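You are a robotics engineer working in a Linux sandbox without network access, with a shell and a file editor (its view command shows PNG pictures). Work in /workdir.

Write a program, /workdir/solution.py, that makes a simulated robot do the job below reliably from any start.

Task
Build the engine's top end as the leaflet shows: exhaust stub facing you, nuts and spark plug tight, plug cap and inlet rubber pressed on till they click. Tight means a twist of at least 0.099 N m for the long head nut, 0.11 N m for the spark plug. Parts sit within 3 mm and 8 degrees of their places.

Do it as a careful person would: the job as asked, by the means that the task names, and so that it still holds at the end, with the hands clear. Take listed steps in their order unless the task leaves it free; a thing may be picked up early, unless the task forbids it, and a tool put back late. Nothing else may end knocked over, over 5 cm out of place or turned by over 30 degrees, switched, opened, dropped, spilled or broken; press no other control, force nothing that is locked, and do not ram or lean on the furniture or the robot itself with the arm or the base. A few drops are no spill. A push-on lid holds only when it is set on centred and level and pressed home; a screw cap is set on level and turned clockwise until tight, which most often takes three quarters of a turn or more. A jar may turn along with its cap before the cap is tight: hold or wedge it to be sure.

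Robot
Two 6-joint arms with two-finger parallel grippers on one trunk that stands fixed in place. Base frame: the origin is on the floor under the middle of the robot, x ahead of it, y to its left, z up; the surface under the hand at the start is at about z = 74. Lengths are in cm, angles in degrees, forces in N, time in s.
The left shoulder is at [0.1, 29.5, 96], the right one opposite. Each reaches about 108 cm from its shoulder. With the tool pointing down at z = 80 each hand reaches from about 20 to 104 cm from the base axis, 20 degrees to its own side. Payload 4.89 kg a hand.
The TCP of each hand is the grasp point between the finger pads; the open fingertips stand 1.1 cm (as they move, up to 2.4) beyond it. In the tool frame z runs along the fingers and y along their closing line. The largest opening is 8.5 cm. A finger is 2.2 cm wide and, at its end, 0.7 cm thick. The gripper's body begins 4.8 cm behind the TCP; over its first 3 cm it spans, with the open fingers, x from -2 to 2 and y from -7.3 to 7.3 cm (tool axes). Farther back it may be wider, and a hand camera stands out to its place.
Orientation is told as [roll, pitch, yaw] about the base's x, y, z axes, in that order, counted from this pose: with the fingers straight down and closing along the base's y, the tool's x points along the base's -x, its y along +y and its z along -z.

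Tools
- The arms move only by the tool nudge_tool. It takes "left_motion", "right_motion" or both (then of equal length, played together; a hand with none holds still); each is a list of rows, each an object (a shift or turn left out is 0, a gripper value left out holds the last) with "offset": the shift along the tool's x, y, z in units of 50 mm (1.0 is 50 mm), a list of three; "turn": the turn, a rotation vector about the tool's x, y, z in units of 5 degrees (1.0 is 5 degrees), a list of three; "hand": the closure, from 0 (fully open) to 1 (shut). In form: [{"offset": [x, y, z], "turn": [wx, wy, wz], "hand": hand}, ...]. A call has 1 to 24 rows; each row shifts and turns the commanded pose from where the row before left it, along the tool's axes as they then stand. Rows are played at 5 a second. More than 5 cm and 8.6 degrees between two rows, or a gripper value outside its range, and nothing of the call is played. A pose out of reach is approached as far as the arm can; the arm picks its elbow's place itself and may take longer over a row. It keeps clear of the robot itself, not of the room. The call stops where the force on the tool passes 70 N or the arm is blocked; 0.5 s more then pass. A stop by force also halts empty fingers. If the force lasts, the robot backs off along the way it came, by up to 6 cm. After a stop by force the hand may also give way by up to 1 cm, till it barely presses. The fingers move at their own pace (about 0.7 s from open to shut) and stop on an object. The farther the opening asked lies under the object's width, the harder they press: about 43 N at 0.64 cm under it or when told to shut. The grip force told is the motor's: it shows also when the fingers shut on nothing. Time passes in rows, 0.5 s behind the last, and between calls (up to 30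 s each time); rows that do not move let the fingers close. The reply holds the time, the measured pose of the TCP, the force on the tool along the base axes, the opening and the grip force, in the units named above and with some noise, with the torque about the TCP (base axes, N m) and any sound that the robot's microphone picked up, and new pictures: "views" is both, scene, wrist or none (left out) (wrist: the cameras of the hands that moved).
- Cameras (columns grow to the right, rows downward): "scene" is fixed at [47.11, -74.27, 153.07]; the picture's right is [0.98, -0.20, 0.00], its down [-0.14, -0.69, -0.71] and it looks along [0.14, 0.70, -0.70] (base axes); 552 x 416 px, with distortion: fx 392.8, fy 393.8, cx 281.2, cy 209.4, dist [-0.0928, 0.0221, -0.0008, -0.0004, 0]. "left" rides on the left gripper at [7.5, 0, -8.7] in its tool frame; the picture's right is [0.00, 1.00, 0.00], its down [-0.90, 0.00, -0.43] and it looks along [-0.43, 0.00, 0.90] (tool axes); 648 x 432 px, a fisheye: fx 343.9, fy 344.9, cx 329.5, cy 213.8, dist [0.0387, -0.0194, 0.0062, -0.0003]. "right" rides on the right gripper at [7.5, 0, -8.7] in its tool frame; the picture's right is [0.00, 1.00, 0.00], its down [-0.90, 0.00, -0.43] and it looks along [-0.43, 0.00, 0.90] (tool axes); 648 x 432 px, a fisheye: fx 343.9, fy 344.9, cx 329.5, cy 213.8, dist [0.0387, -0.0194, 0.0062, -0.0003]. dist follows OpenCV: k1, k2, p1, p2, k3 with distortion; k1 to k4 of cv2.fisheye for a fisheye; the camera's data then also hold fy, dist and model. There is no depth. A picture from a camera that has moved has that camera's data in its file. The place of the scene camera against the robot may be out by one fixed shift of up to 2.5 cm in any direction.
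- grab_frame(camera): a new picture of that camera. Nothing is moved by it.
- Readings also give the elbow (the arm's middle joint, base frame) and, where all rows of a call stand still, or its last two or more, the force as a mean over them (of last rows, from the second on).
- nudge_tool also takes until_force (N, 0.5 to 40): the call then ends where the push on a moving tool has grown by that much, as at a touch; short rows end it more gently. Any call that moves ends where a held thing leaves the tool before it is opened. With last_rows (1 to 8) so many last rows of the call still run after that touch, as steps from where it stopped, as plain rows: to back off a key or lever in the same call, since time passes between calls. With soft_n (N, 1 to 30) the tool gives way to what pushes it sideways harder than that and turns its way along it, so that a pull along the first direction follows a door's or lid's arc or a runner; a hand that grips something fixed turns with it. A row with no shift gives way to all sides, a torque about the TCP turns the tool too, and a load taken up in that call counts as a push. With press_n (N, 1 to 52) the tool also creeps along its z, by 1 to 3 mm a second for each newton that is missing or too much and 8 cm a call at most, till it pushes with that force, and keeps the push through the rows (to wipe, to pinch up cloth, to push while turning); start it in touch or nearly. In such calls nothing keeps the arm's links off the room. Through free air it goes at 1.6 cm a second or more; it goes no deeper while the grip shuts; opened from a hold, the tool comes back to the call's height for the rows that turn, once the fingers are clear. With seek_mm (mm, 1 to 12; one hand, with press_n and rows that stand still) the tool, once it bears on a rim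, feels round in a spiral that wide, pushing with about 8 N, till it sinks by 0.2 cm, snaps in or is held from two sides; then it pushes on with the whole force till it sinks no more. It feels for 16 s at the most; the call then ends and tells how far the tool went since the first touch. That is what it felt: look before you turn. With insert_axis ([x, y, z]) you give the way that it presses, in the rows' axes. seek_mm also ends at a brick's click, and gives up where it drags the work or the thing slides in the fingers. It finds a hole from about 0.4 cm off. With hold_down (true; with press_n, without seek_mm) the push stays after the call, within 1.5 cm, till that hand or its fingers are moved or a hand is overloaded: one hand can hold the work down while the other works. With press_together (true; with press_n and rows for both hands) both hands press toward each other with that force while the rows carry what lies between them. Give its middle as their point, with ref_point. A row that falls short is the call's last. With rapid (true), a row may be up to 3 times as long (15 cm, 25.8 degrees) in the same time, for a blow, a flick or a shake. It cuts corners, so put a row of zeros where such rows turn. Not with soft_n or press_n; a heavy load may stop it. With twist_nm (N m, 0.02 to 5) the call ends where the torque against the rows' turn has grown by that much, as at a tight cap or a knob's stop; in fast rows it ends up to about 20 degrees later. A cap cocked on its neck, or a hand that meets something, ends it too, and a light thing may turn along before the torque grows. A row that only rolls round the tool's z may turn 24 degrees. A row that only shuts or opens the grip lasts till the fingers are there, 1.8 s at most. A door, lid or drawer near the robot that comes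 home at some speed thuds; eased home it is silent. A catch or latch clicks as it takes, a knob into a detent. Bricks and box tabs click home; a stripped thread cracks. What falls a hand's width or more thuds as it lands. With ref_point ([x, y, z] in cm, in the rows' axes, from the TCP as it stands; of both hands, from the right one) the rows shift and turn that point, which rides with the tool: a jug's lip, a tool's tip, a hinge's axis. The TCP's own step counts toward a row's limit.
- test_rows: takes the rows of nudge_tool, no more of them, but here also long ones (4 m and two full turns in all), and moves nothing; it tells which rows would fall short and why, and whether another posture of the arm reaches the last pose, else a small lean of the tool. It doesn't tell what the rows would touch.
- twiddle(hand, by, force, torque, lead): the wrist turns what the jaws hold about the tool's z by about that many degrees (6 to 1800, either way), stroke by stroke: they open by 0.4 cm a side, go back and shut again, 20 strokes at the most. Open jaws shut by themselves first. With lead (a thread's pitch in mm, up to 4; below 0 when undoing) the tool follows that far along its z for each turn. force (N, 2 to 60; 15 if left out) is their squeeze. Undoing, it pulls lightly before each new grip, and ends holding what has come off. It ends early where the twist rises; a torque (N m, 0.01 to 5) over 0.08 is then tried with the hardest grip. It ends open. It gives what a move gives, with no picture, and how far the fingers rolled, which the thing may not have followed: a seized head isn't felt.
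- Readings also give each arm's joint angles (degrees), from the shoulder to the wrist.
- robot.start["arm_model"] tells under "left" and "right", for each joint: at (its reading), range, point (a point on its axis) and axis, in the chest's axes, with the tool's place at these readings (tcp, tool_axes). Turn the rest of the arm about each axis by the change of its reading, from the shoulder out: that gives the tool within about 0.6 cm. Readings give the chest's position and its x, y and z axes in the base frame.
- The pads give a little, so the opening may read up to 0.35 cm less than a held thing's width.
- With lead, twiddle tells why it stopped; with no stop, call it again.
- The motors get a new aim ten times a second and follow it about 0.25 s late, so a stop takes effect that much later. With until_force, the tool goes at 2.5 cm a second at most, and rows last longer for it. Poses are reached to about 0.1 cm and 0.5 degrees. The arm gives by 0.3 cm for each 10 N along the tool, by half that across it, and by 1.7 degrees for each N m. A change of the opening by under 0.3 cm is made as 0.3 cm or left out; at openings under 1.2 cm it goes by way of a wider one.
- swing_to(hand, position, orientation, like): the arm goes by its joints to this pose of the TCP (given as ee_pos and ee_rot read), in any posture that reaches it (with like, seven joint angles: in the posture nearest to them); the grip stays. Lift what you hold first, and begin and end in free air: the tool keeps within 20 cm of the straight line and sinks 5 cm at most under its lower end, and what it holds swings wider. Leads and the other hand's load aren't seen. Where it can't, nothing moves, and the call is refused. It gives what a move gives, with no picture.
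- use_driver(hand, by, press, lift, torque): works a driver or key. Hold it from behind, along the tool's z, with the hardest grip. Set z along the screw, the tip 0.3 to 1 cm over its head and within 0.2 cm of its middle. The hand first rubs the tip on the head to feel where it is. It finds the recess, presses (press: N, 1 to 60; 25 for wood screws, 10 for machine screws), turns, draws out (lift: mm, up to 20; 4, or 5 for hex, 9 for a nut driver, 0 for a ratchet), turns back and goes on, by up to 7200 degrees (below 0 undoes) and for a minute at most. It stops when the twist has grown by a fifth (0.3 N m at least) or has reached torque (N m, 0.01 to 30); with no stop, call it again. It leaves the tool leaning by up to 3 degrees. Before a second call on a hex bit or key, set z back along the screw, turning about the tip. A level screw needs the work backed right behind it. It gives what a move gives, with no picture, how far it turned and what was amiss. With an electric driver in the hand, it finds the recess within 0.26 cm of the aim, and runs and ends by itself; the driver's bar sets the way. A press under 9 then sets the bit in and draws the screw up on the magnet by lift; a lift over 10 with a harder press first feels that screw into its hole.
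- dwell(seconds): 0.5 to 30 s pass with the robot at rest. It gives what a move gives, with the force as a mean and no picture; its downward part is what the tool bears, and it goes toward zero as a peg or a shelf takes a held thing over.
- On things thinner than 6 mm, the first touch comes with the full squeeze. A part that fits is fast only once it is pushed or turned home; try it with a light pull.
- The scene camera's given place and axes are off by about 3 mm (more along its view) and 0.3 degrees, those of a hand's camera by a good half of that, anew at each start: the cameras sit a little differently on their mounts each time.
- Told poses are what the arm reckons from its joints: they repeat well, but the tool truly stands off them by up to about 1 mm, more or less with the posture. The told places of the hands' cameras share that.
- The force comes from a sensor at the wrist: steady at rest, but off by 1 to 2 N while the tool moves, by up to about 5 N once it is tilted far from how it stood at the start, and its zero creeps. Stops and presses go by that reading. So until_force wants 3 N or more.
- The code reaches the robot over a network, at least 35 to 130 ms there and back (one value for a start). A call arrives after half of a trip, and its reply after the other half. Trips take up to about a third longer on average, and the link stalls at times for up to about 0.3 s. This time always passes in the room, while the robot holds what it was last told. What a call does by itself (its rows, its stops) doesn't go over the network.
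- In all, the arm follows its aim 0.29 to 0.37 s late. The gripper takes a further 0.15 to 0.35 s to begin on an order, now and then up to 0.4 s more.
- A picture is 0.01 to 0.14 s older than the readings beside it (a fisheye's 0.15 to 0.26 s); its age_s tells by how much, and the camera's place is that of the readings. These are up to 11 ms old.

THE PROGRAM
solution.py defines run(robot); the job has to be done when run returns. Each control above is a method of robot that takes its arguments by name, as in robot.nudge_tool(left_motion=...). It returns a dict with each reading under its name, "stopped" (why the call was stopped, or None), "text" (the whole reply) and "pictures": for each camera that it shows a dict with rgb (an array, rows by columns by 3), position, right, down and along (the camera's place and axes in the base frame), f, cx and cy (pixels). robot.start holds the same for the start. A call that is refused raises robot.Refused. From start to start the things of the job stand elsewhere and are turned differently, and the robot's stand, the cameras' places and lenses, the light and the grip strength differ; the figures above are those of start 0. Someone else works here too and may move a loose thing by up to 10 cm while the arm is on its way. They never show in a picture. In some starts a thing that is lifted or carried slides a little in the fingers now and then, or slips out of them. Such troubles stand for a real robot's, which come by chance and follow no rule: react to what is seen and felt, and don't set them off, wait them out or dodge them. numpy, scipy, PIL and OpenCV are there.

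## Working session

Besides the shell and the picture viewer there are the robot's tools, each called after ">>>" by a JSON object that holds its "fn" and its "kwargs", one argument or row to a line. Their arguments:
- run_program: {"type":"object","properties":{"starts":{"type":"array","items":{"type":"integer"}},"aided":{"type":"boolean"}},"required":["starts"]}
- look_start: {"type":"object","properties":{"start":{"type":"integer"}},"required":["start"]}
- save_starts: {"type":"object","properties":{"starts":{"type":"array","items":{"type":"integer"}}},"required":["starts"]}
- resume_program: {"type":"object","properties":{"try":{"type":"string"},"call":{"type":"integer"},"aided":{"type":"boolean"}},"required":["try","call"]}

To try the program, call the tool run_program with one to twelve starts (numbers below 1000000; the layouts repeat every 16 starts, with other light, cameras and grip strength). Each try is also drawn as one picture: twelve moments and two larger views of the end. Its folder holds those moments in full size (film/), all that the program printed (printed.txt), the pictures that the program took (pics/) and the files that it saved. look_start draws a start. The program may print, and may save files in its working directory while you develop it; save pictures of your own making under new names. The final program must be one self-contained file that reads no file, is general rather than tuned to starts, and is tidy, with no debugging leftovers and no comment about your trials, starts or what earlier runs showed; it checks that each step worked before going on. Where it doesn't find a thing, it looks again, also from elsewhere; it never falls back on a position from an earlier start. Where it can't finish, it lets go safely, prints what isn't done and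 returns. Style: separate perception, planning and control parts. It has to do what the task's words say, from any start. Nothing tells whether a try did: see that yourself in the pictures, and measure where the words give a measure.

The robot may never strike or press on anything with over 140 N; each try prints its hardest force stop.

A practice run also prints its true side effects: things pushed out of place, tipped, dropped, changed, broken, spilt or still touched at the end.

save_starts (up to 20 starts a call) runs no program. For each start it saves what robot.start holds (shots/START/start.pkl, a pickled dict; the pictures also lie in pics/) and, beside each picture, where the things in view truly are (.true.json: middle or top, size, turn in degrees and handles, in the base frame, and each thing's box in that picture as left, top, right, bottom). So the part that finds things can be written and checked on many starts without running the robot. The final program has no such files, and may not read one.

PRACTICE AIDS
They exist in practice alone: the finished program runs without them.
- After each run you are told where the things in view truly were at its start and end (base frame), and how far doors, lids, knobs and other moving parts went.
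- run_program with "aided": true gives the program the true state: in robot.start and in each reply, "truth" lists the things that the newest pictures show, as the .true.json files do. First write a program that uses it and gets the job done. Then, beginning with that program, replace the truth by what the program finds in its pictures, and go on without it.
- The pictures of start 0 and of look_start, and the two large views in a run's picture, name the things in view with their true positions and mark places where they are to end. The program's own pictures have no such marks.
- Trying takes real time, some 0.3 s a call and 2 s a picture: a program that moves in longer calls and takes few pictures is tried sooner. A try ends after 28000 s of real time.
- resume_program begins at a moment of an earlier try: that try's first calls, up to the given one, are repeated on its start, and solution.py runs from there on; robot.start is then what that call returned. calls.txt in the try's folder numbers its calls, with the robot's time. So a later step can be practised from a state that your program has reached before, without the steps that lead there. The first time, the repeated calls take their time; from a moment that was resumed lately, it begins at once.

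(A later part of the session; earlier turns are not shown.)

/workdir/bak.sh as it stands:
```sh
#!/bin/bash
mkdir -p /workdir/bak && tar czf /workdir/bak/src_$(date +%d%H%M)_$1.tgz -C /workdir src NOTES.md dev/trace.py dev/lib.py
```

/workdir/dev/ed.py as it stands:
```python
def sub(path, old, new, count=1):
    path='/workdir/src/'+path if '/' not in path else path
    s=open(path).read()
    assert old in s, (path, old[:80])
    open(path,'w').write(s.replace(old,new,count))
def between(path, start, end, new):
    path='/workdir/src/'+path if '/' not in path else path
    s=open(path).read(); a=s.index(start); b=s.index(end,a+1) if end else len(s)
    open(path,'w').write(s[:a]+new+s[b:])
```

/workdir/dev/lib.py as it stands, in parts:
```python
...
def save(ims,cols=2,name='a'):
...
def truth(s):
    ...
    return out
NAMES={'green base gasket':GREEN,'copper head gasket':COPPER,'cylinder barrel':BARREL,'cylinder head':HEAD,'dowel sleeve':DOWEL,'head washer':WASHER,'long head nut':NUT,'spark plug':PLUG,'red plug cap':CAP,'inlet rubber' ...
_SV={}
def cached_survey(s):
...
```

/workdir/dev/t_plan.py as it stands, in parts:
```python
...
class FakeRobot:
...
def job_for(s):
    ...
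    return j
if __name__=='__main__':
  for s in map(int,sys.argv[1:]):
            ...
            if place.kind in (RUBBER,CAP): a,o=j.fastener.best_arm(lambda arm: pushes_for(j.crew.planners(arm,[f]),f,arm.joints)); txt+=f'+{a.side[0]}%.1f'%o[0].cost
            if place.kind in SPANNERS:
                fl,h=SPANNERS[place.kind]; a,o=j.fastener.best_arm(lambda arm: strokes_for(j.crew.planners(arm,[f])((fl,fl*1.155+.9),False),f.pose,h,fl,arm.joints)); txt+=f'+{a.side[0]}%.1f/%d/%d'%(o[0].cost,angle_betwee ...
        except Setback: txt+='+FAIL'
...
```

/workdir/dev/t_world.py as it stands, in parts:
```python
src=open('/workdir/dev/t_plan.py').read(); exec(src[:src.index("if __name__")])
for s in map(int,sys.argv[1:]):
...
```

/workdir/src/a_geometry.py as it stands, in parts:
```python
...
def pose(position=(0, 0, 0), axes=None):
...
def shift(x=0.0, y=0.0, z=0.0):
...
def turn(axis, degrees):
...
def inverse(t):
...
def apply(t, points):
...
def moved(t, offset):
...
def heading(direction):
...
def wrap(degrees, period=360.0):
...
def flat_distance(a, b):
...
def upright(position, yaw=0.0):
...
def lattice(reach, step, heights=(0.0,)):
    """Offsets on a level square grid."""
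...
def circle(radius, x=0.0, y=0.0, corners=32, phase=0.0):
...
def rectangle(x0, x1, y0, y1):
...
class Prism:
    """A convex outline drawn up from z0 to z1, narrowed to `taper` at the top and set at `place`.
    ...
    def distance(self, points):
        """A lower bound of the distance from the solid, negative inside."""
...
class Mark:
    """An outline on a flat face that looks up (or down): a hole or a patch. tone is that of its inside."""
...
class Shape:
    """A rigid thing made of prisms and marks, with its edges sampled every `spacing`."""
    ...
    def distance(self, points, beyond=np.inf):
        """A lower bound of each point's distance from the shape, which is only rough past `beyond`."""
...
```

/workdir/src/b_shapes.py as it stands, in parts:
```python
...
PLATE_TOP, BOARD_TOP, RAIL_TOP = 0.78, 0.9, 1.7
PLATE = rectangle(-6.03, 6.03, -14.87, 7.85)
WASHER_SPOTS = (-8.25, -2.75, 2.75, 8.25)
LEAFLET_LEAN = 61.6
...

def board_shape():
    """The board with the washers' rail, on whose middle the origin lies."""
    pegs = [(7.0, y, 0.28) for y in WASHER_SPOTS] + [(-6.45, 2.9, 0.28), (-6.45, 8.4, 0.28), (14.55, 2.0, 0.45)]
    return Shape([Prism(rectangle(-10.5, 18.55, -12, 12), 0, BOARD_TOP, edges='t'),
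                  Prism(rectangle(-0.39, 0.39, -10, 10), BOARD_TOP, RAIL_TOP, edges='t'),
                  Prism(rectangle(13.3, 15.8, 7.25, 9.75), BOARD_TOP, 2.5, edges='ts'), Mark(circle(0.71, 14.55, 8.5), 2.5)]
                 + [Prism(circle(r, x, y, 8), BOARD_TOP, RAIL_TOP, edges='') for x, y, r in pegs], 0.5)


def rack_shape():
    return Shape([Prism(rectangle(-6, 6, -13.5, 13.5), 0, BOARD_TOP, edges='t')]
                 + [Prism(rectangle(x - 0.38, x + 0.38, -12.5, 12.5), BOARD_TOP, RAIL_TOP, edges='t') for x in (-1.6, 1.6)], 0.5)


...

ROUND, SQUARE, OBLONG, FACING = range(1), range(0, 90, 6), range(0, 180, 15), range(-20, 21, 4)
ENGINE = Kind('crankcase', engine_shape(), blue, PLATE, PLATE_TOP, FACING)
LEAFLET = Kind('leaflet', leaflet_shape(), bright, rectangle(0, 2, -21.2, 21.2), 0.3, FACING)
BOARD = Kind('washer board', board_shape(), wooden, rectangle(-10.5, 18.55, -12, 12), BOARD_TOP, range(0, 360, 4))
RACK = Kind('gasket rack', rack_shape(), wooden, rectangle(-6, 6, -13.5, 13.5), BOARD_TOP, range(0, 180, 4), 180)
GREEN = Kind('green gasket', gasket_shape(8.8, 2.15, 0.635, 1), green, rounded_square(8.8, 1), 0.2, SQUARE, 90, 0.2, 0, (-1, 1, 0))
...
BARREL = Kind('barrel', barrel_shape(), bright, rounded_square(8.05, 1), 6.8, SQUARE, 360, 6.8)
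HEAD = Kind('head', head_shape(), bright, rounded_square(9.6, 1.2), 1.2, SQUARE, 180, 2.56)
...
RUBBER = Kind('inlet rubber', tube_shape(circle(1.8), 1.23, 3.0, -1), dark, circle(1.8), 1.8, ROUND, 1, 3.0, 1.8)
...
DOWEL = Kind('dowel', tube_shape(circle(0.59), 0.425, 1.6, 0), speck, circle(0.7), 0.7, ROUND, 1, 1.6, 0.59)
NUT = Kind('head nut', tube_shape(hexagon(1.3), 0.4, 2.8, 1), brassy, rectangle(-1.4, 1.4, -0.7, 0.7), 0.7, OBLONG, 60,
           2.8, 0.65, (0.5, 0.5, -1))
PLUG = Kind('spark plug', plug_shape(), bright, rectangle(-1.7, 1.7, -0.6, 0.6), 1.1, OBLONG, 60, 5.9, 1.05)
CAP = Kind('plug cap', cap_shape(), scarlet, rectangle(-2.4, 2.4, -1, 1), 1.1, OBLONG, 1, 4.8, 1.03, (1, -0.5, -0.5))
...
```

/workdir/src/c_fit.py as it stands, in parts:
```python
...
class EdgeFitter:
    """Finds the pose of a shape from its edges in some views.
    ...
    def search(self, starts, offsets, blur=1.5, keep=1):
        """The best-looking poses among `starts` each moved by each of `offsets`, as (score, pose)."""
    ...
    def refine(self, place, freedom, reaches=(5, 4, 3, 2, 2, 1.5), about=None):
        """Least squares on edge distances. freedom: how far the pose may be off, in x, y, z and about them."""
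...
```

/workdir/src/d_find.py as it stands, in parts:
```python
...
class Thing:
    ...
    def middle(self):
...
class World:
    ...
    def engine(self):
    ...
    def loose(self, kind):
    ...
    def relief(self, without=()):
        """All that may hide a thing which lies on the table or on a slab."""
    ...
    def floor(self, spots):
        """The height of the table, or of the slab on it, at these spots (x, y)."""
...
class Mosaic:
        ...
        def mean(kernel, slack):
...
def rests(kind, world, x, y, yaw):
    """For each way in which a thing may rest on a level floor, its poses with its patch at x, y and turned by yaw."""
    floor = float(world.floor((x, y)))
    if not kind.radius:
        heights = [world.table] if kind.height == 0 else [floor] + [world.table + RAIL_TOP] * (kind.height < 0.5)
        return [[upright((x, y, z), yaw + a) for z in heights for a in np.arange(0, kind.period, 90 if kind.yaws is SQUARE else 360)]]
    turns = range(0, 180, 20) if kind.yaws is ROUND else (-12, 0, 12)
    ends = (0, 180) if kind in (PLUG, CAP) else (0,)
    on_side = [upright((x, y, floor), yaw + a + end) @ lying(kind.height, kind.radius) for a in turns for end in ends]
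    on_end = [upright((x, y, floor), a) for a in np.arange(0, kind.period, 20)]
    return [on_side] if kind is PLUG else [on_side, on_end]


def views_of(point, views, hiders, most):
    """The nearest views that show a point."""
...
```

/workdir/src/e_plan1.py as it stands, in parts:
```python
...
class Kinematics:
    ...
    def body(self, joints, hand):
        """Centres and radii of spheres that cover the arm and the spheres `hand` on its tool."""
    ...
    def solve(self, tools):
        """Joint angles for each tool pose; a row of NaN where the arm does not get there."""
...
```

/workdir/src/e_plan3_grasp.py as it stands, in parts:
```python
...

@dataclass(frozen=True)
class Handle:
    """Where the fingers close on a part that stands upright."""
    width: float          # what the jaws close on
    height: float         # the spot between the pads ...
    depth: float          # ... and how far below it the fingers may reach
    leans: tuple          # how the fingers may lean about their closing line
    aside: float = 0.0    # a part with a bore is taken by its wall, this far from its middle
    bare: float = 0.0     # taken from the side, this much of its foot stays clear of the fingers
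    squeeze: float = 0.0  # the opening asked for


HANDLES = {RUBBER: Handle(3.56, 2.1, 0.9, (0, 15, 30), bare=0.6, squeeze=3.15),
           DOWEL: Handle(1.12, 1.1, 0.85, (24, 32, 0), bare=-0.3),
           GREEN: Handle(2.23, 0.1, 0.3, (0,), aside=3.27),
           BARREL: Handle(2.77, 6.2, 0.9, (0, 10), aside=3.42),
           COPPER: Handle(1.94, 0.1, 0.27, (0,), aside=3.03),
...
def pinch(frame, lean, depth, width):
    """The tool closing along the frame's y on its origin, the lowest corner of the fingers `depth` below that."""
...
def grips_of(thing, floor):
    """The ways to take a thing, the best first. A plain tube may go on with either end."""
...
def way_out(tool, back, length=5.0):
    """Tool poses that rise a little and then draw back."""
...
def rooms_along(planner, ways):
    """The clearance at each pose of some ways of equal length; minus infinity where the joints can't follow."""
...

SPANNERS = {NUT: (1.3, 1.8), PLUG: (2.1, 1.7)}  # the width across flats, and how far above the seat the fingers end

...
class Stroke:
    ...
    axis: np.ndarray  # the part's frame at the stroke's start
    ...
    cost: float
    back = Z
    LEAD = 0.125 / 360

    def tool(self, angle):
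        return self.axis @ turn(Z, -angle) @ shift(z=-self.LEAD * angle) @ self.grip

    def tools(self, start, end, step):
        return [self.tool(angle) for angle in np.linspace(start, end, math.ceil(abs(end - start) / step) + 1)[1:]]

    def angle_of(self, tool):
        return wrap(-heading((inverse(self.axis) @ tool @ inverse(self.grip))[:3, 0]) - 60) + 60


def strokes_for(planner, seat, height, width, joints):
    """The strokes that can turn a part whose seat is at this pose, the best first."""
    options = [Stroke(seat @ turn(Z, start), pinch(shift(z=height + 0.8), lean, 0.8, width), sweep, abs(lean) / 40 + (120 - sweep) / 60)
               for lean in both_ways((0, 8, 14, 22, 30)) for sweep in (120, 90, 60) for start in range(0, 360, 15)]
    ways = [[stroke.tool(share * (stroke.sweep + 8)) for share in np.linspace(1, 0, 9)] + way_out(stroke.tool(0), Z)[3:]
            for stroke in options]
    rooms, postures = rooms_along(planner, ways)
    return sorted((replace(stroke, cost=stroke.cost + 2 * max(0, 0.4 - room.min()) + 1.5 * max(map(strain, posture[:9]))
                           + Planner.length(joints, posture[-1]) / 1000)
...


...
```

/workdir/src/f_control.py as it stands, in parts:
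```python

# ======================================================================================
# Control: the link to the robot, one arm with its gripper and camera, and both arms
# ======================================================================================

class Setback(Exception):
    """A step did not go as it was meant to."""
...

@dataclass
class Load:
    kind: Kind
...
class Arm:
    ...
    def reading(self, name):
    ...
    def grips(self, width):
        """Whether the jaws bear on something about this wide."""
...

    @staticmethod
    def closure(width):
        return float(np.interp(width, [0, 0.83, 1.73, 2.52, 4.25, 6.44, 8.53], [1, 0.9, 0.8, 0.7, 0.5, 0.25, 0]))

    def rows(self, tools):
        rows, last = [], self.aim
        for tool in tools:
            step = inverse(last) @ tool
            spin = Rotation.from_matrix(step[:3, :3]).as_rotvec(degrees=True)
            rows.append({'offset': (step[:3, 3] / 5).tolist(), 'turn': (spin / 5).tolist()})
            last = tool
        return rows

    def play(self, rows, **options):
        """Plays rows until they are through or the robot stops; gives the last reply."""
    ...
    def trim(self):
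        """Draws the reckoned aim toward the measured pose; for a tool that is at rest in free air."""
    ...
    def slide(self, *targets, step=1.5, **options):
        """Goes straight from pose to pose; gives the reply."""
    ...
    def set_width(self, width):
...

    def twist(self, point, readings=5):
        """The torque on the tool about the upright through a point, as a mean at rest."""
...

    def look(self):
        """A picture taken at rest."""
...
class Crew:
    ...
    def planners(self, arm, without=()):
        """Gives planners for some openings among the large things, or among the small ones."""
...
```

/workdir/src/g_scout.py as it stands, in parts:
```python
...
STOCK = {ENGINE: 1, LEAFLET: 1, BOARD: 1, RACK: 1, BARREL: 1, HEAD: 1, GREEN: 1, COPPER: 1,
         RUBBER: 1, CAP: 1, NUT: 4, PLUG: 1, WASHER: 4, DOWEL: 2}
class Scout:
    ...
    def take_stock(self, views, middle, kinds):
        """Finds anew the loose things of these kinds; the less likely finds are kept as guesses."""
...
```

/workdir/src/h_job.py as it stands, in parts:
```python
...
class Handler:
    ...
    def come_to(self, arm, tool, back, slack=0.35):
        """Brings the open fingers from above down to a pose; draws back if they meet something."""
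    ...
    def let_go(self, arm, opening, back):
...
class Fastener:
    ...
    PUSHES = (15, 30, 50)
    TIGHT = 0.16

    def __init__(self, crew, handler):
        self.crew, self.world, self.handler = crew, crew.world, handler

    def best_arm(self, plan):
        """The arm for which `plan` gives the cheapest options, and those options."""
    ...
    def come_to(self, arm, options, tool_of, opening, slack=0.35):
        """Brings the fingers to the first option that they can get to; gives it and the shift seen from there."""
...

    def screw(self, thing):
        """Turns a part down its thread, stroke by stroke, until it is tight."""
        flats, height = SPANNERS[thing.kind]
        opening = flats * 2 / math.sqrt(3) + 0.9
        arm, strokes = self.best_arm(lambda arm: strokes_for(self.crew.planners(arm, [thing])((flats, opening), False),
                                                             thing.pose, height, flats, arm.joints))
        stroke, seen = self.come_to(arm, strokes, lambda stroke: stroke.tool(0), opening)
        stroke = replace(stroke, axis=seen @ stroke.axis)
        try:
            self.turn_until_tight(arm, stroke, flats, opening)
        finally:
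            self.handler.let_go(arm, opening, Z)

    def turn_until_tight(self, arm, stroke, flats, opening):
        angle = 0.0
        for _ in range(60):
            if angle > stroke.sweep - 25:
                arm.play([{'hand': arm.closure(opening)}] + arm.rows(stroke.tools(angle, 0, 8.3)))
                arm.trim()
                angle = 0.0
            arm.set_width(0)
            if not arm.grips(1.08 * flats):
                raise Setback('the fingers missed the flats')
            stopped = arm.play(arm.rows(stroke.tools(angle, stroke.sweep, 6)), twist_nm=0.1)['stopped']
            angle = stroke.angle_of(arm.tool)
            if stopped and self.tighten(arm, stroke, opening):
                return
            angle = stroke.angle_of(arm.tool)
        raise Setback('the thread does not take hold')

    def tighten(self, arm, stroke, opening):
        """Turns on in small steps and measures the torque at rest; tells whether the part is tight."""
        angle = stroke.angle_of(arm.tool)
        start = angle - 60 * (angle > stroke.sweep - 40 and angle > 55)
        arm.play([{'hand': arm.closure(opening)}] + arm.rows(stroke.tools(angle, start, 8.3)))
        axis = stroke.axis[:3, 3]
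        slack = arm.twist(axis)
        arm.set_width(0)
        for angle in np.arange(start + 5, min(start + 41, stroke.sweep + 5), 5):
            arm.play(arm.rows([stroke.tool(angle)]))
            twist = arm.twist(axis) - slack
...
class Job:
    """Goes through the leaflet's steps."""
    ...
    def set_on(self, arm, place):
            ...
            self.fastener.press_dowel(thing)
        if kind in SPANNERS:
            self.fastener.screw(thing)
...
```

```bash
cd /workdir; ./bak.sh pre_board >/dev/null; cat > /tmp/e.py <<'EOF'
exec(open('/workdir/dev/ed.py').read())
between('b_shapes.py','def board_shape():','def rack_shape','''def board_shape():
    """The board with the washers' rail, a block and some pegs."""
    pegs = [(3.0, y, 0.28) for y in WASHER_SPOTS] + [(-10.45, 2.9, 0.28), (-10.45, 8.4, 0.28), (10.55, 2.0, 0.45)]
    return Shape([Prism(SLAB, 0, BOARD_TOP, edges='t'),
                  Prism(rectangle(RAIL - 0.39, RAIL + 0.39, -10, 10), BOARD_TOP, RAIL_TOP, edges='t'),
                  Prism(rectangle(9.3, 11.8, 7.25, 9.75), BOARD_TOP, 2.5, edges='ts'), Mark(circle(0.71, 10.55, 8.5), 2.5)]
                 + [Prism(circle(r, x, y, 8), BOARD_TOP, RAIL_TOP, edges='') for x, y, r in pegs], 0.5)


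''')
sub('b_shapes.py',"WASHER_SPOTS = (-8.25","SLAB, RAIL = rectangle(-14.52, 14.52, -12, 12), -4.02\nWASHER_SPOTS = (-8.25")
sub('b_shapes.py',"wooden, rectangle(-10.5, 18.55, -12, 12), BOARD_TOP, range(0, 360, 4))","wooden, SLAB, BOARD_TOP, HALF_TURN)")
sub('b_shapes.py',"BOARD_TOP, range(0, 180, 4), 180)","BOARD_TOP, HALF_TURN, 180)")
sub('b_shapes.py',"ROUND, SQUARE, OBLONG, FACING = range(1), range(0, 90, 6), range(0, 180, 15), range(-20, 21, 4)","ROUND, SQUARE, OBLONG, HALF_TURN, FACING = range(1), range(0, 90, 6), range(0, 180, 15), range(0, 180, 4), range(-20, 21, 4)")
sub('d_find.py',"""        return [[upright((x, y, z), yaw + a) for z in heights for a in np.arange(0, kind.period, 90 if kind.yaws is SQUARE else 360)]]""",
"""        alike = range(0, int(kind.period), 360 if kind.yaws is FACING else kind.yaws.stop)
        return [[upright((x, y, z), yaw + a) for z in heights for a in alike]]""")
EOF
python3 /tmp/e.py; cat > dev/t_board.py <<'EOF'
src=open('/workdir/dev/t_plan.py').read(); exec(src[:src.index("if __name__")])
for s in map(int,sys.argv[1:]):
    views,e=cached_survey(s); m=e.pose[:3,3] if hasattr(e,'pose') else e[:3,3]
    j=Job(FakeRobot(s)); j.scout.take_stock(views,m,[ENGINE,LEAFLET,BOARD,RACK]); w=j.world
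    b=w.loose(BOARD)[0]; ws=[x['centre'] for x in truth(s) if x['name']=='head washer']
    hid=w.relief([b]); vs=views_of(b.pose[:3,3]+(0,0,1.2),views,hid,4); f=EdgeFitter(BOARD.shape,vs,BOARD.tint,hid)
    sup=[f.refine(b.pose@turn(Z,a),(0.5,0.5,0.03,0.3,0.3,8)).support for a in (0,180)]
    sc=[f.search([b.pose@turn(Z,a)],lattice(.3,.1),1.0)[0][0] for a in (0,180)]
    print(s,'%.2f'%b.support,np.round(sup,2),np.round(sc,3),apply(inverse(b.pose),ws)[:,:2].round(1).tolist(),flush=True)
EOF
OMP_NUM_THREADS=1 python3 dev/t_board.py 16 5 14 1 10 12 18 20 23 25 27 3 6 8
```

```text
16 0.93 [0.92 0.6 ] [0.485 0.343] [[-3.9, 8.4], [-3.9, 3.0], [-3.9, -2.5], [-3.9, -8.0]]
5 0.93 [0.93 0.62] [0.541 0.392] [[-4.0, 8.5], [-4.0, 3.0], [-4.0, -2.5], [-4.0, -8.0]]
14 0.94 [0.94 0.61] [0.518 0.374] [[-3.9, 8.5], [-3.9, 3.0], [-3.9, -2.5], [-4.0, -8.0]]
1 0.92 [0.92 0.58] [0.555 0.375] [[-4.0, 8.5], [-3.9, 3.0], [-4.0, -2.5], [-4.0, -8.0]]
10 0.94 [0.94 0.64] [0.515 0.382] [[-4.0, 8.5], [-4.0, 3.0], [-4.0, -2.5], [-4.0, -8.0]]
12 0.94 [0.94 0.6 ] [0.56  0.394] [[-4.0, 8.5], [-4.0, 3.0], [-4.0, -2.5], [-4.0, -8.0]]
18 0.92 [0.92 0.61] [0.533 0.376] [[-4.0, 8.5], [-4.0, 3.0], [-4.0, -2.5], [-4.0, -8.0]]
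20 0.90 [0.9  0.62] [0.502 0.373] [[-4.0, 8.5], [-4.0, 3.0], [-4.0, -2.5], [-4.0, -8.0]]
23 0.91 [0.91 0.54] [0.505 0.344] [[-4.0, 8.4], [-4.1, 2.9], [-4.0, -2.6], [-4.0, -8.1]]
25 0.92 [0.92 0.57] [0.523 0.364] [[-3.9, 8.4], [-3.9, 2.9], [-3.9, -2.6], [-3.8, -8.1]]
27 0.91 [0.91 0.61] [0.514 0.365] [[-4.0, 8.5], [-4.0, 3.0], [-4.1, -2.5], [-4.1, -8.0]]
3 0.91 [0.91 0.6 ] [0.503 0.355] [[-4.0, 8.5], [-4.0, 3.0], [-4.0, -2.5], [-4.0, -8.0]]
6 0.93 [0.93 0.6 ] [0.507 0.353] [[-3.9, 8.5], [-3.9, 3.0], [-3.9, -2.5], [-3.9, -8.0]]
8 0.94 [0.94 0.6 ] [0.536 0.365] [[-4.0, 8.6], [-4.0, 3.1], [-4.0, -2.4], [-4.0, -7.9]]
```

```bash
cd /workdir; export OMP_NUM_THREADS=1; (python3 dev/t_world.py 16 5 14 1 10 12 18 > /tmp/w1.txt 2>&1; python3 dev/t_plan.py 16 5 14 1 10 12 18 > /tmp/p1.txt 2>&1) & (python3 dev/t_world.py 20 23 25 27 3 6 8 > /tmp/w2.txt 2>&1; python3 dev/t_plan.py 20 23 25 27 3 6 8 > /tmp/p2.txt 2>&1); wait; cut -c1-250 /tmp/w1.txt /tmp/w2.txt; cat /tmp/p1.txt /tmp/p2.txt | sed 's/head n/nut/g; s/washer/w/g; s/inlet /rub/; s/green /g/; s/copper/c/; s/barrel/b/; s/spark /plug/; s/plug c/cap/; s/dowel/d/g'
```

```text
Still running in the background as job /tmp/bash_jobs.1000/aa07da18f00c (pid 6129).
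```

```bash
cd /workdir; cat > /tmp/e.py <<'EOF'
exec(open('/workdir/dev/ed.py').read())
between('e_plan3_grasp.py','''    back = Z
    LEAD''','def strokes_for','''    back = Z

    @property
    def upright(self):
        return self.grip[2, 2] < -0.999

    def tool(self, angle):
        return self.axis @ turn(Z, -angle) @ self.grip

    def angle_of(self, tool):
        return wrap(-heading((inverse(self.axis) @ tool @ inverse(self.grip))[:3, 0]) - 60) + 60


''')
sub('f_control.py','''    def rows(self, tools):
        rows, last = [], self.aim
        for tool in tools:
            step = inverse(last) @ tool
            spin = Rotation.from_matrix(step[:3, :3]).as_rotvec(degrees=True)
            rows.append({'offset': (step[:3, 3] / 5).tolist(), 'turn': (spin / 5).tolist()})
            last = tool
        return rows
''','''    @staticmethod
    def row(start, end):
        step = inverse(start) @ end
        spin = Rotation.from_matrix(step[:3, :3]).as_rotvec(degrees=True)
        return {'offset': (step[:3, 3] / 5).round(8).tolist(), 'turn': (spin / 5).round(8).tolist()}

    def rows(self, tools):
        return [self.row(start, end) for start, end in zip([self.aim, *tools], tools)]
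''')
between('f_control.py','    def twist(self','    def look(','''    def twist(self, point):
        """The torque on the tool about the upright through a point."""
        return float(self.reading('wrist_torque')[2] + np.cross((self.tool[:3, 3] - point) / 100, self.force)[2])

''')
between('h_job.py','    def screw(self, thing):','''

# ======================================================================================
# The job''','''    def screw(self, thing):
        """Turns a part down its thread, stroke by stroke, until it is tight."""
        thread = THREADS[thing.kind]
        arm, strokes = self.best_arm(lambda arm: strokes_for(self.crew.planners(arm, [thing]), thing.pose, thread, arm.joints))
        stroke, seen = self.come_to(arm, strokes, lambda stroke: stroke.tool(0), thread.opening)
        try:
            Spanner(arm, replace(stroke, axis=seen @ stroke.axis), thread).turn_until_tight()
        finally:
            self.handler.let_go(arm, thread.opening, Z)


class Spanner:
    """Uses the fingers as a spanner on a part's flats."""

    TIGHT = 0.16  # N m, well above what the job asks
    MOST_TURNS = 10

    def __init__(self, arm, stroke, thread):
        self.arm, self.stroke, self.thread = arm, stroke, thread
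        self.shut, self.open = {'hand': 1.0}, {'hand': arm.closure(thread.opening)}

    def swing(self, degrees, pace=24.0):
        """Rows that take the tool round the part; only an upright tool may go fast."""
        count = math.ceil(abs(degrees) / (pace if self.stroke.upright else min(pace, 8.3)))
        return [self.arm.row(self.stroke.tool(0), self.stroke.tool(degrees / max(count, 1)))] * count

    def go_back(self):
        arm = self.arm
        arm.play([self.open] + self.swing(-self.stroke.angle_of(arm.aim)))
        arm.trim()
        arm.slide(self.stroke.tool(0))

    def twist(self):
        return self.arm.twist(self.stroke.axis[:3, 3])

    def turn_until_tight(self):
        arm, sweep = self.arm, self.stroke.sweep
        self.start_thread()
        for _ in range(round(self.MOST_TURNS * 360 / (2 * sweep))):
            rows = [self.shut] + self.swing(sweep, self.thread.pace) + [self.open] + self.swing(-sweep)
            if arm.play(2 * rows, twist_nm=0.1)['stopped']:
                self.go_back()
                if self.tighten():
                    return
                self.go_back()
        raise Setback('the thread does not take hold')

    def start_thread(self):
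        """A first slow stroke that bears lightly on the part."""
        arm = self.arm
        arm.set_width(0)
        if not arm.grips(1.08 * self.thread.flats):
            raise Setback('the fingers missed the flats')
        arm.play(arm.rows([moved(arm.aim, -0.1 * Z)]) + self.swing(self.stroke.sweep, 8.0), twist_nm=0.1)
        self.go_back()

    def tighten(self):
        """Turns on in small steps, over one flat at the most; tells whether the part bore the full twist."""
        arm, slack, twists = self.arm, self.twist(), []
        arm.set_width(0)
        for _ in range(17):
            arm.play(self.swing(4))
            twists.append(self.twist() - slack)
            if len(twists) > 1 and np.mean(twists[-2:]) > self.TIGHT:
                return True
            if len(twists) > 3 and max(twists) < 0.04 and arm.width < self.thread.flats + 0.04:
                break
        return False
''')
between('e_plan3_grasp.py','SPANNERS = ','''@dataclass
class Stroke''','''@dataclass(frozen=True)
class Thread:
    """How a part is screwed on."""
    flats: float   # its width across the flats
    height: float  # how far above its seat the fingers end
    pace: float    # degrees a row

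    @property
    def opening(self):
        return self.flats * 2 / math.sqrt(3) + 0.9


THREADS = {NUT: Thread(1.3, 1.8, 24.0), PLUG: Thread(2.1, 1.7, 15.0)}


''')
sub('e_plan3_grasp.py','def strokes_for(planner, seat, height, width, joints):','def strokes_for(planner_for, seat, thread, joints):')
sub('e_plan3_grasp.py','''    options = [Stroke(seat @ turn(Z, start), pinch(shift(z=height + 0.8), lean, 0.8, width), sweep, abs(lean) / 40 + (120 - sweep) / 60)
''','''    options = [Stroke(seat @ turn(Z, start), pinch(shift(z=thread.height + 0.8), lean, 0.8, thread.flats), sweep,
                      0.3 * (lean != 0) + abs(lean) / 40 + (120 - sweep) / 60)
''')
sub('e_plan3_grasp.py','''    rooms, postures = rooms_along(planner, ways)
    return sorted((replace(stroke''','''    rooms, postures = rooms_along(planner_for((thread.flats, thread.opening), False), ways)
    return sorted((replace(stroke''')
sub('h_job.py','kind in SPANNERS','kind in THREADS')
sub('h_job.py','''    TIGHT = 0.16

    def __init__(self, crew, handler)''','''
    def __init__(self, crew, handler)''')
EOF
sleep 200; cat /tmp/bash_jobs.1000/aa07da18f00c/stdout
```

```text
16 21 [ 44. -65.] ['inlet rubber [ 63. -16.  75.] b0.51 d-1.0(n0)'] guesses ['washe 0.13', 'spark 0.17']
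5 21 [ 59. -65.] ['inlet rubber [101. -39.  76.] b0.59 d-1.0(n0)'] guesses ['washe 0.14', 'dowel 0.25', 'dowel 0.16']
14 21 [ 39. -75.] ['inlet rubber [ 86. -49.  75.] b0.56 d-1.0(n0)'] guesses ['washe 0.13', 'gaske 0.12']
1 21 [ 55. -65.] ['head nut [86.  4. 75.] b0.30 d22.2(n3)'] guesses ['washe 0.15', 'gaske 0.13', 'dowel 0.19', 'dowel 0.19']
10 21 [ 49. -65.] ['inlet rubber [ 91. -25.  75.] b0.53 d-1.0(n0)'] guesses ['washe 0.16', 'gaske 0.12', 'dowel 0.10']
12 21 [ 50. -65.] ['inlet rubber [ 59. -28.  76.] b0.58 d-1.0(n0)'] guesses ['washe 0.18', 'gaske 0.13', 'dowel 0.14']
18 21 [ 50. -65.] ['inlet rubber [ 80. -50.  76.] b0.40 d-1.0(n0)'] guesses ['washe 0.18', 'gaske 0.11', 'dowel 0.11']
20 21 [ 49. -65.] ['inlet rubber [ 94. -19.  76.] b0.46 d-1.0(n0)'] guesses ['washe 0.18', 'gaske 0.11', 'spark 0.14', 'dowel 0.20', 'dowel 0.12', 'dowel 0.12']
23 21 [ 50. -65.] ['inlet rubber [ 87. -47.  76.] b0.44 d-1.0(n0)'] guesses ['washe 0.16']
25 21 [ 49. -65.] ['inlet rubber [ 89. -22.  75.] b0.50 d-1.0(n0)'] guesses ['washe 0.15', 'gaske 0.12', 'dowel 0.19']
27 21 [ 49. -65.] ['head nut [82. -4. 75.] b0.18 d15.6(n3)'] guesses ['washe 0.15', 'gaske 0.13', 'dowel 0.13']
3 21 [ 50. -65.] ['inlet rubber [ 65. -16.  76.] b0.48 d-1.0(n0)'] guesses ['washe 0.16', 'gaske 0.13', 'dowel 0.13', 'dowel 0.12', 'dowel 0.11']
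6 21 [ 44. -65.] ['inlet rubber [ 72. -32.  76.] b0.61 d-1.0(n0)'] guesses ['washe 0.12', 'spark 0.15', 'dowel 0.14']
8 21 [ 49. -65.] ['inlet rubber [ 71. -22.  76.] b0.64 d-1.0(n0)'] guesses ['washe 0.18', 'gaske 0.15', 'dowel 0.15']
16 81s rub:r0.1/0+l0.1 d:r1.2/28+l0.9 d:r1.0/24+r0.9 g:l1.2/0 b:l0.1/0 c:l1.1/0 head:l0.1/0 w:r1.0/0 w:r1.0/0 w:r1.0/0 w:r0.9/0 nut:r0.2/29+l0.0/0/120 nut:l0.2/29+l0.1/0/120 nut:r0.3/29+l0.1/0/120 nut:r0.7/39+l0.0/0/120 plug:l1.4/30 INDIRECT+l0.5/0/120 cap:r0.3/30+l0.1
5 31s rub:r0.3/15+r0.4 d:l1.0/31+l0.9 d:r1.3/24+r1.5 g:l1.4/0 b:l0.3/9 c:l1.3/0 head:l0.3/19 w:r2.6/0 w:r0.3/0 INDIRECT w:r0.3/0 INDIRECT w:r1.7/0 nut:r0.2/29+l0.3/7/120 nut:r1.2/15 INDIRECT+r1.4/29/90 nut:r0.3/30+l1.1/29/120 nut:rNOGRIP INDIRECT+r0.6/21/120 plug:r0.2/29+l1.4/29/120 cap:r0.5/19+l1.6
14 89s rub:r0.1/0+r0.0 d:l1.0/24+l0.9 d:r1.0/24+r0.9 g:l1.1/0 b:l0.1/0 c:l1.1/0 head:l0.1/0 w:r0.9/0 w:r0.9/0 w:r0.9/0 w:r0.9/0 nut:r0.2/30+l0.0/0/120 nut:l0.2/30+r0.1/0/120 nut:r1.9/45 INDIRECT+l0.0/0/120 nut:r0.4/30+l0.0/0/120 plug:l2.0/30 INDIRECT+l0.4/0/120 cap:r0.5/19+r0.1
1 47s rub:r0.2/18+r0.1 d:l1.0/23+l0.9 d:r1.1/24+r1.0 g:l1.1/0 b:l0.2/0 c:l1.2/0 head:l0.2/9 w:r1.1/0 w:r1.9/0 w:r0.3/0 INDIRECT w:r0.9/0 nut:r0.2/30+l0.1/0/120 nut:r1.9/29+r0.7/21/120 nut:r0.3/29+l0.4/7/120 nut:lNOGRIP INDIRECT+l0.1/0/120 plug:l0.2/29+l0.6/0/120 cap:r0.3/13+l1.0
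10 64s rub:r0.1/0+r0.1 d:l0.9/19+l0.9 d:r1.1/23+r0.9 g:l1.1/0 b:l0.1/0 c:l1.1/0 head:l0.1/0 w:r0.9/0 w:r0.9/0 w:r1.8/0 w:r0.8/0 nut:r0.2/29+l0.0/0/120 nut:r1.2/10+l0.1/0/120 nut:r0.3/29+l0.1/0/120 nut:l0.3/29+l0.1/0/120 plug:r0.2/30+l0.5/0/120 cap:r0.3/29+l0.4
12 62s rub:r0.1/0+r0.1 d:r1.0/24+l0.9 d:r1.0/24+r0.9 g:l1.1/0 b:l0.1/0 c:l1.1/0 head:l0.1/0 w:r0.9/0 w:r1.0/0 w:r1.2/0 w:r0.9/0 nut:r0.2/30+l0.0/0/120 nut:l0.2/29+l0.1/0/120 nut:r0.3/30+l0.1/0/120 nut:r0.4/29+l0.1/0/120 plug:r0.2/29+l0.5/0/120 cap:r2.0/30 INDIRECT+l0.4
18 62s rub:r0.2/30+r0.1 d:r1.1/24+l0.9 d:r0.8/29+r0.9 g:l1.2/0 b:l0.1/0 c:l1.2/0 head:l0.1/0 w:r0.9/0 w:r1.0/0 w:r1.9/0 w:r0.9/0 nut:r0.3/29+l0.1/0/120 nut:r0.4/30+l0.2/0/120 nut:l1.1/17+l0.1/0/120 nut:r0.4/29+l0.1/0/120 plug:l1.8/10+l0.5/0/120 cap:r1.3/30 INDIRECT+l0.4
20 66s rub:r0.2/15+r0.1 d:l2.5/12+l0.9 d:r0.8/30+r0.9 g:l1.0/0 b:l0.1/0 c:l1.1/0 head:l0.1/0 w:r0.9/0 w:r0.9/0 w:r1.7/0 w:r0.9/0 nut:r0.2/29+l0.0/0/120 nut:l0.2/29+l0.2/0/120 nut:r0.3/29+l0.1/0/120 nut:r0.4/29+l0.1/0/120 plug:r0.2/30+l0.5/0/120 cap:r0.6/39+l0.4
23 66s rub:r0.2/22+r0.1 d:l1.1/51+l0.9 d:r1.1/23+r1.0 g:l1.1/0 b:l0.1/0 c:l1.2/0 head:l0.1/0 w:r1.0/0 w:r1.0/0 w:r1.9/0 w:r1.0/0 nut:r0.2/30+l0.0/0/120 nut:l0.6/28+l0.2/0/120 nut:r0.7/30+l0.1/0/120 nut:r1.0/10+l0.1/0/120 plug:r0.7/20+l0.5/0/120 cap:r0.8/19+l0.4
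25 64s rub:r0.1/0+r0.1 d:r1.1/24+l0.9 d:r1.0/23+r0.9 g:l1.0/0 b:l0.1/0 c:l1.1/0 head:l0.1/0 w:r0.8/0 w:r1.0/0 w:r1.8/0 w:r0.8/0 nut:r1.5/30+l0.0/0/120 nut:l0.2/29+l0.2/0/120 nut:r0.3/30+l0.1/0/120 nut:r0.4/29+l0.1/0/120 plug:r2.5/15 INDIRECT+l0.5/0/120 cap:r0.6/30+l0.4
27 59s rub:r0.1/0+r0.1 d:r1.1/24+l0.9 d:r1.1/24+r0.9 g:l1.0/0 b:l0.1/0 c:l1.0/0 head:l0.1/0 w:l0.8/0 w:r0.9/0 w:r1.8/0 w:r0.9/0 nut:r1.7/30 INDIRECT+l0.0/0/120 nut:r0.4/30+l0.2/0/120 nut:r2.5/39+l0.1/0/120 nut:rNOGRIP INDIRECT+l0.1/0/120 plug:l1.4/15 INDIRECT+l0.5/0/120 cap:r0.7/10+l0.4
3 62s rub:l0.2/20+r0.1 d:r1.1/24+l0.9 d:r1.1/24+r1.0 g:l1.1/0 b:l0.1/0 c:l1.1/0 head:l0.1/0 w:r1.0/0 w:r1.8/0 w:r2.5/0 w:r1.0/0 nut:r0.3/29+l0.1/0/120 nut:l0.5/30+l0.2/0/120 nut:r0.3/30+l0.1/0/120 nut:r0.4/30+l0.1/0/120 plug:r0.2/30+l0.5/0/120 cap:r0.3/30+l0.4
6 77s rub:r0.1/0+r0.0 d:r1.1/11+l0.9 d:r0.8/30+r0.9 g:l1.2/0 b:l0.1/0 c:l1.2/0 head:l0.1/0 w:r0.8/0 w:r0.8/0 w:r0.7/0 w:r0.8/0 nut:r0.2/29+l0.0/0/120 nut:l0.2/30+l0.1/0/120 nut:r0.7/13+l0.0/0/120 nut:l0.3/30+l0.0/0/120 plug:r0.6/20+l0.5/0/120 cap:r0.3/30+l0.1
8 64s rub:r0.1/0+r0.1 d:r1.1/23+l0.9 d:r1.1/24+r0.9 g:l1.1/0 b:l0.1/0 c:l1.1/0 head:l0.1/0 w:r0.8/0 w:r0.8/0 w:r1.1/0 w:r0.8/0 nut:r0.2/29+l0.0/0/120 nut:r1.2/30+l0.2/0/120 nut:r0.3/29+l0.1/0/120 nut:r0.4/30+l0.1/0/120 plug:r0.2/29+l0.5/0/120 cap:l0.3/29+l0.4
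```

```bash
cd /workdir; python3 /tmp/e.py; sed -i 's/if place.kind in SPANNERS:/if place.kind in THREADS:/; s/fl,h=SPANNERS\[place.kind\]; a,o=j.fastener.best_arm(lambda arm: strokes_for(j.crew.planners(arm,\[f\])((fl,fl\*1.155+.9),False),f.pose,h,fl,arm.joints))/a,o=j.fastener.best_arm(lambda arm: strokes_for(j.crew.planners(arm,[f]),f.pose,THREADS[place.kind],arm.joints))/' dev/t_plan.py; cat > dev/t_map.py <<'EOF'
src=open('/workdir/dev/t_plan.py').read(); exec(src[:src.index("if __name__")])
def topmap(w,label='',S=5):
    im=np.full((75*S,130*S,3),255,np.uint8)
    P=lambda p:np.c_[(58-p[:,1])*S,(115-p[:,0])*S].astype(np.int32)
    if w.outline is not None: cv2.polylines(im,[P(w.outline)],True,(200,200,200))
    for t in w.things:
        col={NUT:(0,140,255),CAP:(0,0,255),PLUG:(255,0,0),DOWEL:(0,160,0),RUBBER:(0,0,0)}.get(t.kind,(130,130,130))
        for s in t.kind.shape.solids: cv2.polylines(im,[cv2.convexHull(P(apply(t.pose,np.r_[s.low,s.high])))],True,col)
    cv2.putText(im,label,(4,16),0,0.55,(0,0,255),2)
    return im
if __name__=='__main__':
    ims=[]
    for s in map(int,sys.argv[1:]):
        j=job_for(s); w=j.world; ims.append(topmap(w,str(s)))
        print(s,'eng',w.engine[:2,3].round(1),'leaf',w.loose(LEAFLET)[0].pose[:2,3].round(1),[(t.middle.round(1).tolist(),round(heading(t.pose[:3,2])),round(t.pose[2,2],1)) for t in w.loose(NUT)])
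    save(ims,2)
EOF
OMP_NUM_THREADS=1 python3 dev/t_map.py 5 1 27 16
```

```text
5 eng [84.5  3. ] leaf [106.5   8.7] [([72.9, -3.9, 74.6], 34, np.float64(-0.0)), ([95.6, -18.6, 74.6], 112, np.float64(-0.0)), ([71.5, -34.3, 75.5], 177, np.float64(-0.0)), ([78.4, -1.9, 75.4], 78, np.float64(-0.0))]
1 eng [79.5  2.9] leaf [101.1  -8.7] [([85.3, -44.4, 74.6], 180, np.float64(-0.0)), ([80.8, -17.7, 75.5], 91, np.float64(-0.0)), ([62.9, -47.7, 74.7], 28, np.float64(0.0)), ([86.2, 3.9, 74.7], -7, np.float64(-0.0))]
27 eng [74.5  2.9] leaf [95.6  6.5] [([83.5, -20.2, 74.7], 75, np.float64(0.0)), ([90.1, -23.4, 74.7], 49, np.float64(0.0)), ([67.0, -6.5, 74.6], 72, np.float64(-0.0)), ([82.3, -3.6, 74.7], 82, np.float64(0.0))]
16 eng [69.5  3. ] leaf [91.3  2. ] [([83.2, -4.0, 74.6], 66, np.float64(-0.0)), ([56.8, -8.5, 74.6], 65, np.float64(-0.0)), ([50.6, -21.3, 74.6], 132, np.float64(-0.0)), ([78.8, -5.7, 74.6], 97, np.float64(-0.0))]
```

View /workdir/v/a.png

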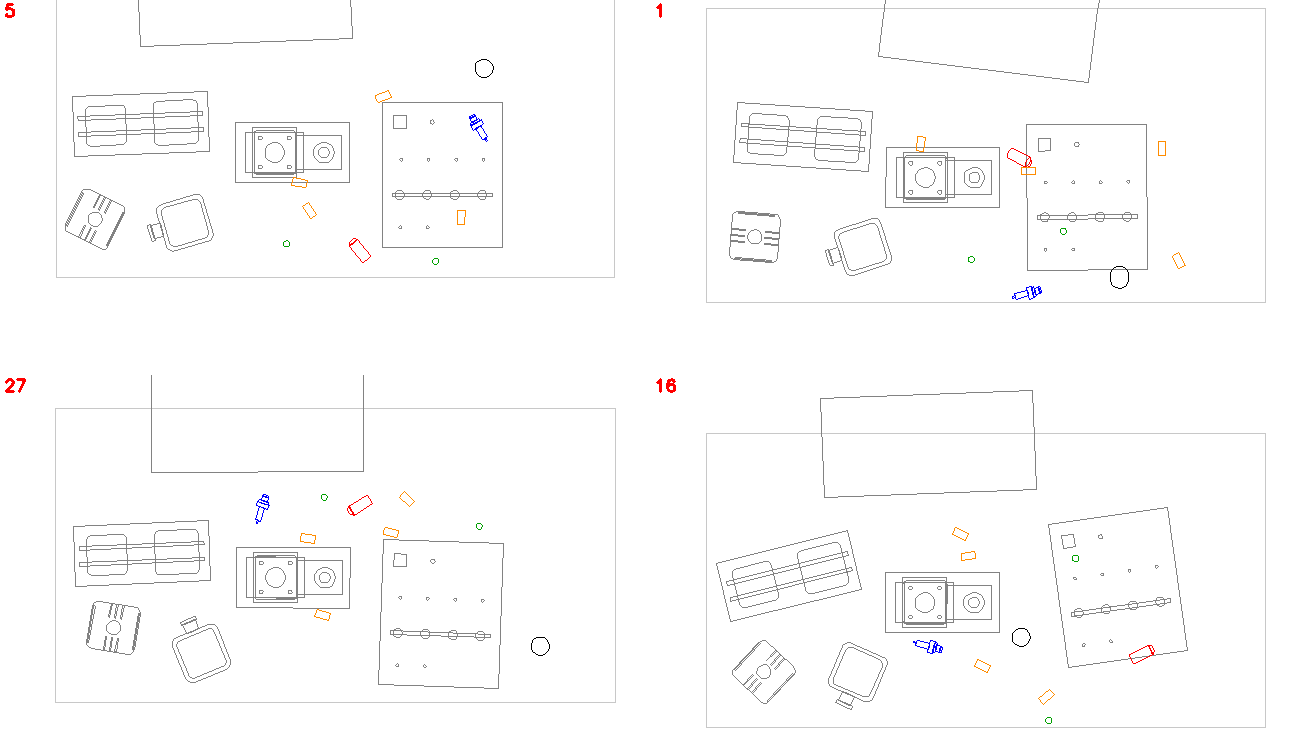

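```bash
cd /workdir; cat > dev/t_block.py <<'EOF'
src=open('/workdir/dev/t_plan.py').read(); exec(src[:src.index("if __name__")])
def blockers(pl,tools):
    q=pl.kinematics.solve(tools); 
    if np.isnan(q).any(): return -9,'reach'
    c,r=pl.kinematics.body(q,pl.hand); best=(9,'')
    d=c[...,2]-r-pl.obstacles.table; i=np.unravel_index(d.argmin(),d.shape); best=(d[i],'table s%d'%i[1])
    for sh,p in pl.obstacles.things:
        d=sh.distance(apply(inverse(p),c),r+4)-r; i=np.unravel_index(d.argmin(),d.shape)
        if d[i]<best[0]:
            n=[k.name for k in STOCK if k.shape is sh][0]; k=i[1]-len(pl.kinematics.spheres)
            best=(d[i],'%s w%d %s'%(n,i[0],pl.hand[k].round(1) if k>=0 else 'arm%d'%i[1]))
    return best
for s,xy in ((27,(82.3,-3.6)),(1,(86.2,3.9)),(5,(78.4,-1.9))):
  for built in (0,1):
    j=job_for(s); w=j.world
    if built: w.things+=[Thing(BARREL,w.engine@shift(z=14),fitted=True),Thing(HEAD,w.engine@shift(z=21),fitted=True)]
    t=min(w.loose(NUT),key=lambda t:flat_distance(t.middle,xy))
    G=grips_of(t,float(w.floor(t.middle))); res=[]
    for arm in j.crew.arms:
        P=j.crew.planners(arm,[t])
        for g in G:
            pl=P((g.width,g.width+.8),False)
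            for b in (Z,-g.tool[:3,2]):
                d,why=blockers(pl,way_out(g.tool,b)); res.append((round(float(d),2),arm.side,g.direct,g.tool[:3,2].round(2).tolist(),why))
    res.sort(key=lambda r:-r[0]); print(s,built)
    for r in res[:4]: print('   ',*r)
EOF
OMP_NUM_THREADS=1 python3 dev/t_block.py
```

```text
27 0
    0.12 right False [-0.26, 0.04, -0.97] table s34
    0.12 right False [-0.26, 0.04, -0.97] table s34
    -0.35 right False [0.0, 0.0, -1.0] crankcase w0 arm13
    -0.35 right False [0.0, 0.0, -1.0] crankcase w0 arm13
27 1
    -0.46 right True [-0.22, 0.54, -0.81] table s137
    -0.46 right True [-0.22, 0.54, -0.81] table s137
    -0.46 right True [-0.27, 0.39, -0.88] table s137
    -0.46 right True [-0.27, 0.39, -0.88] table s137
1 0
    -0.46 right True [-0.13, 0.36, -0.93] table s104
    -0.46 right True [-0.13, 0.36, -0.93] table s104
    -0.83 left True [-0.22, -0.31, -0.93] crankcase w0 [ 7.9  0.  -9.7  2.4]
    -2.38 left False [-0.09, -0.7, -0.71] crankcase w4 [ 0.   4.2 -2.9  1.3]
1 1
    -0.46 right True [-0.13, 0.36, -0.93] table s104
    -0.46 right True [-0.13, 0.36, -0.93] table s104
    -1.21 left True [-0.22, -0.31, -0.93] barrel w1 [ 7.9  0.  -9.7  2.4]
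    -2.38 left False [-0.09, -0.7, -0.71] crankcase w4 [ 0.   4.2 -2.9  1.3]
5 0
    -0.21 left False [0.69, -0.15, -0.71] crankcase w2 [ 0.7 -2.2  1.2  0.4]
    -0.21 left False [0.69, -0.15, -0.71] crankcase w2 [-0.7  2.2  1.2  0.4]
    -0.21 left False [0.69, -0.15, -0.71] crankcase w2 [-0.7  2.2  1.2  0.4]
    -0.21 left False [0.69, -0.15, -0.71] crankcase w2 [ 0.7 -2.2  1.2  0.4]
5 1
    -0.21 left False [0.69, -0.15, -0.71] crankcase w2 [ 0.7 -2.2  1.2  0.4]
    -0.21 left False [0.69, -0.15, -0.71] crankcase w2 [-0.7  2.2  1.2  0.4]
    -0.21 left False [0.69, -0.15, -0.71] crankcase w2 [-0.7  2.2  1.2  0.4]
    -0.21 left False [0.69, -0.15, -0.71] crankcase w2 [ 0.7 -2.2  1.2  0.4]
```

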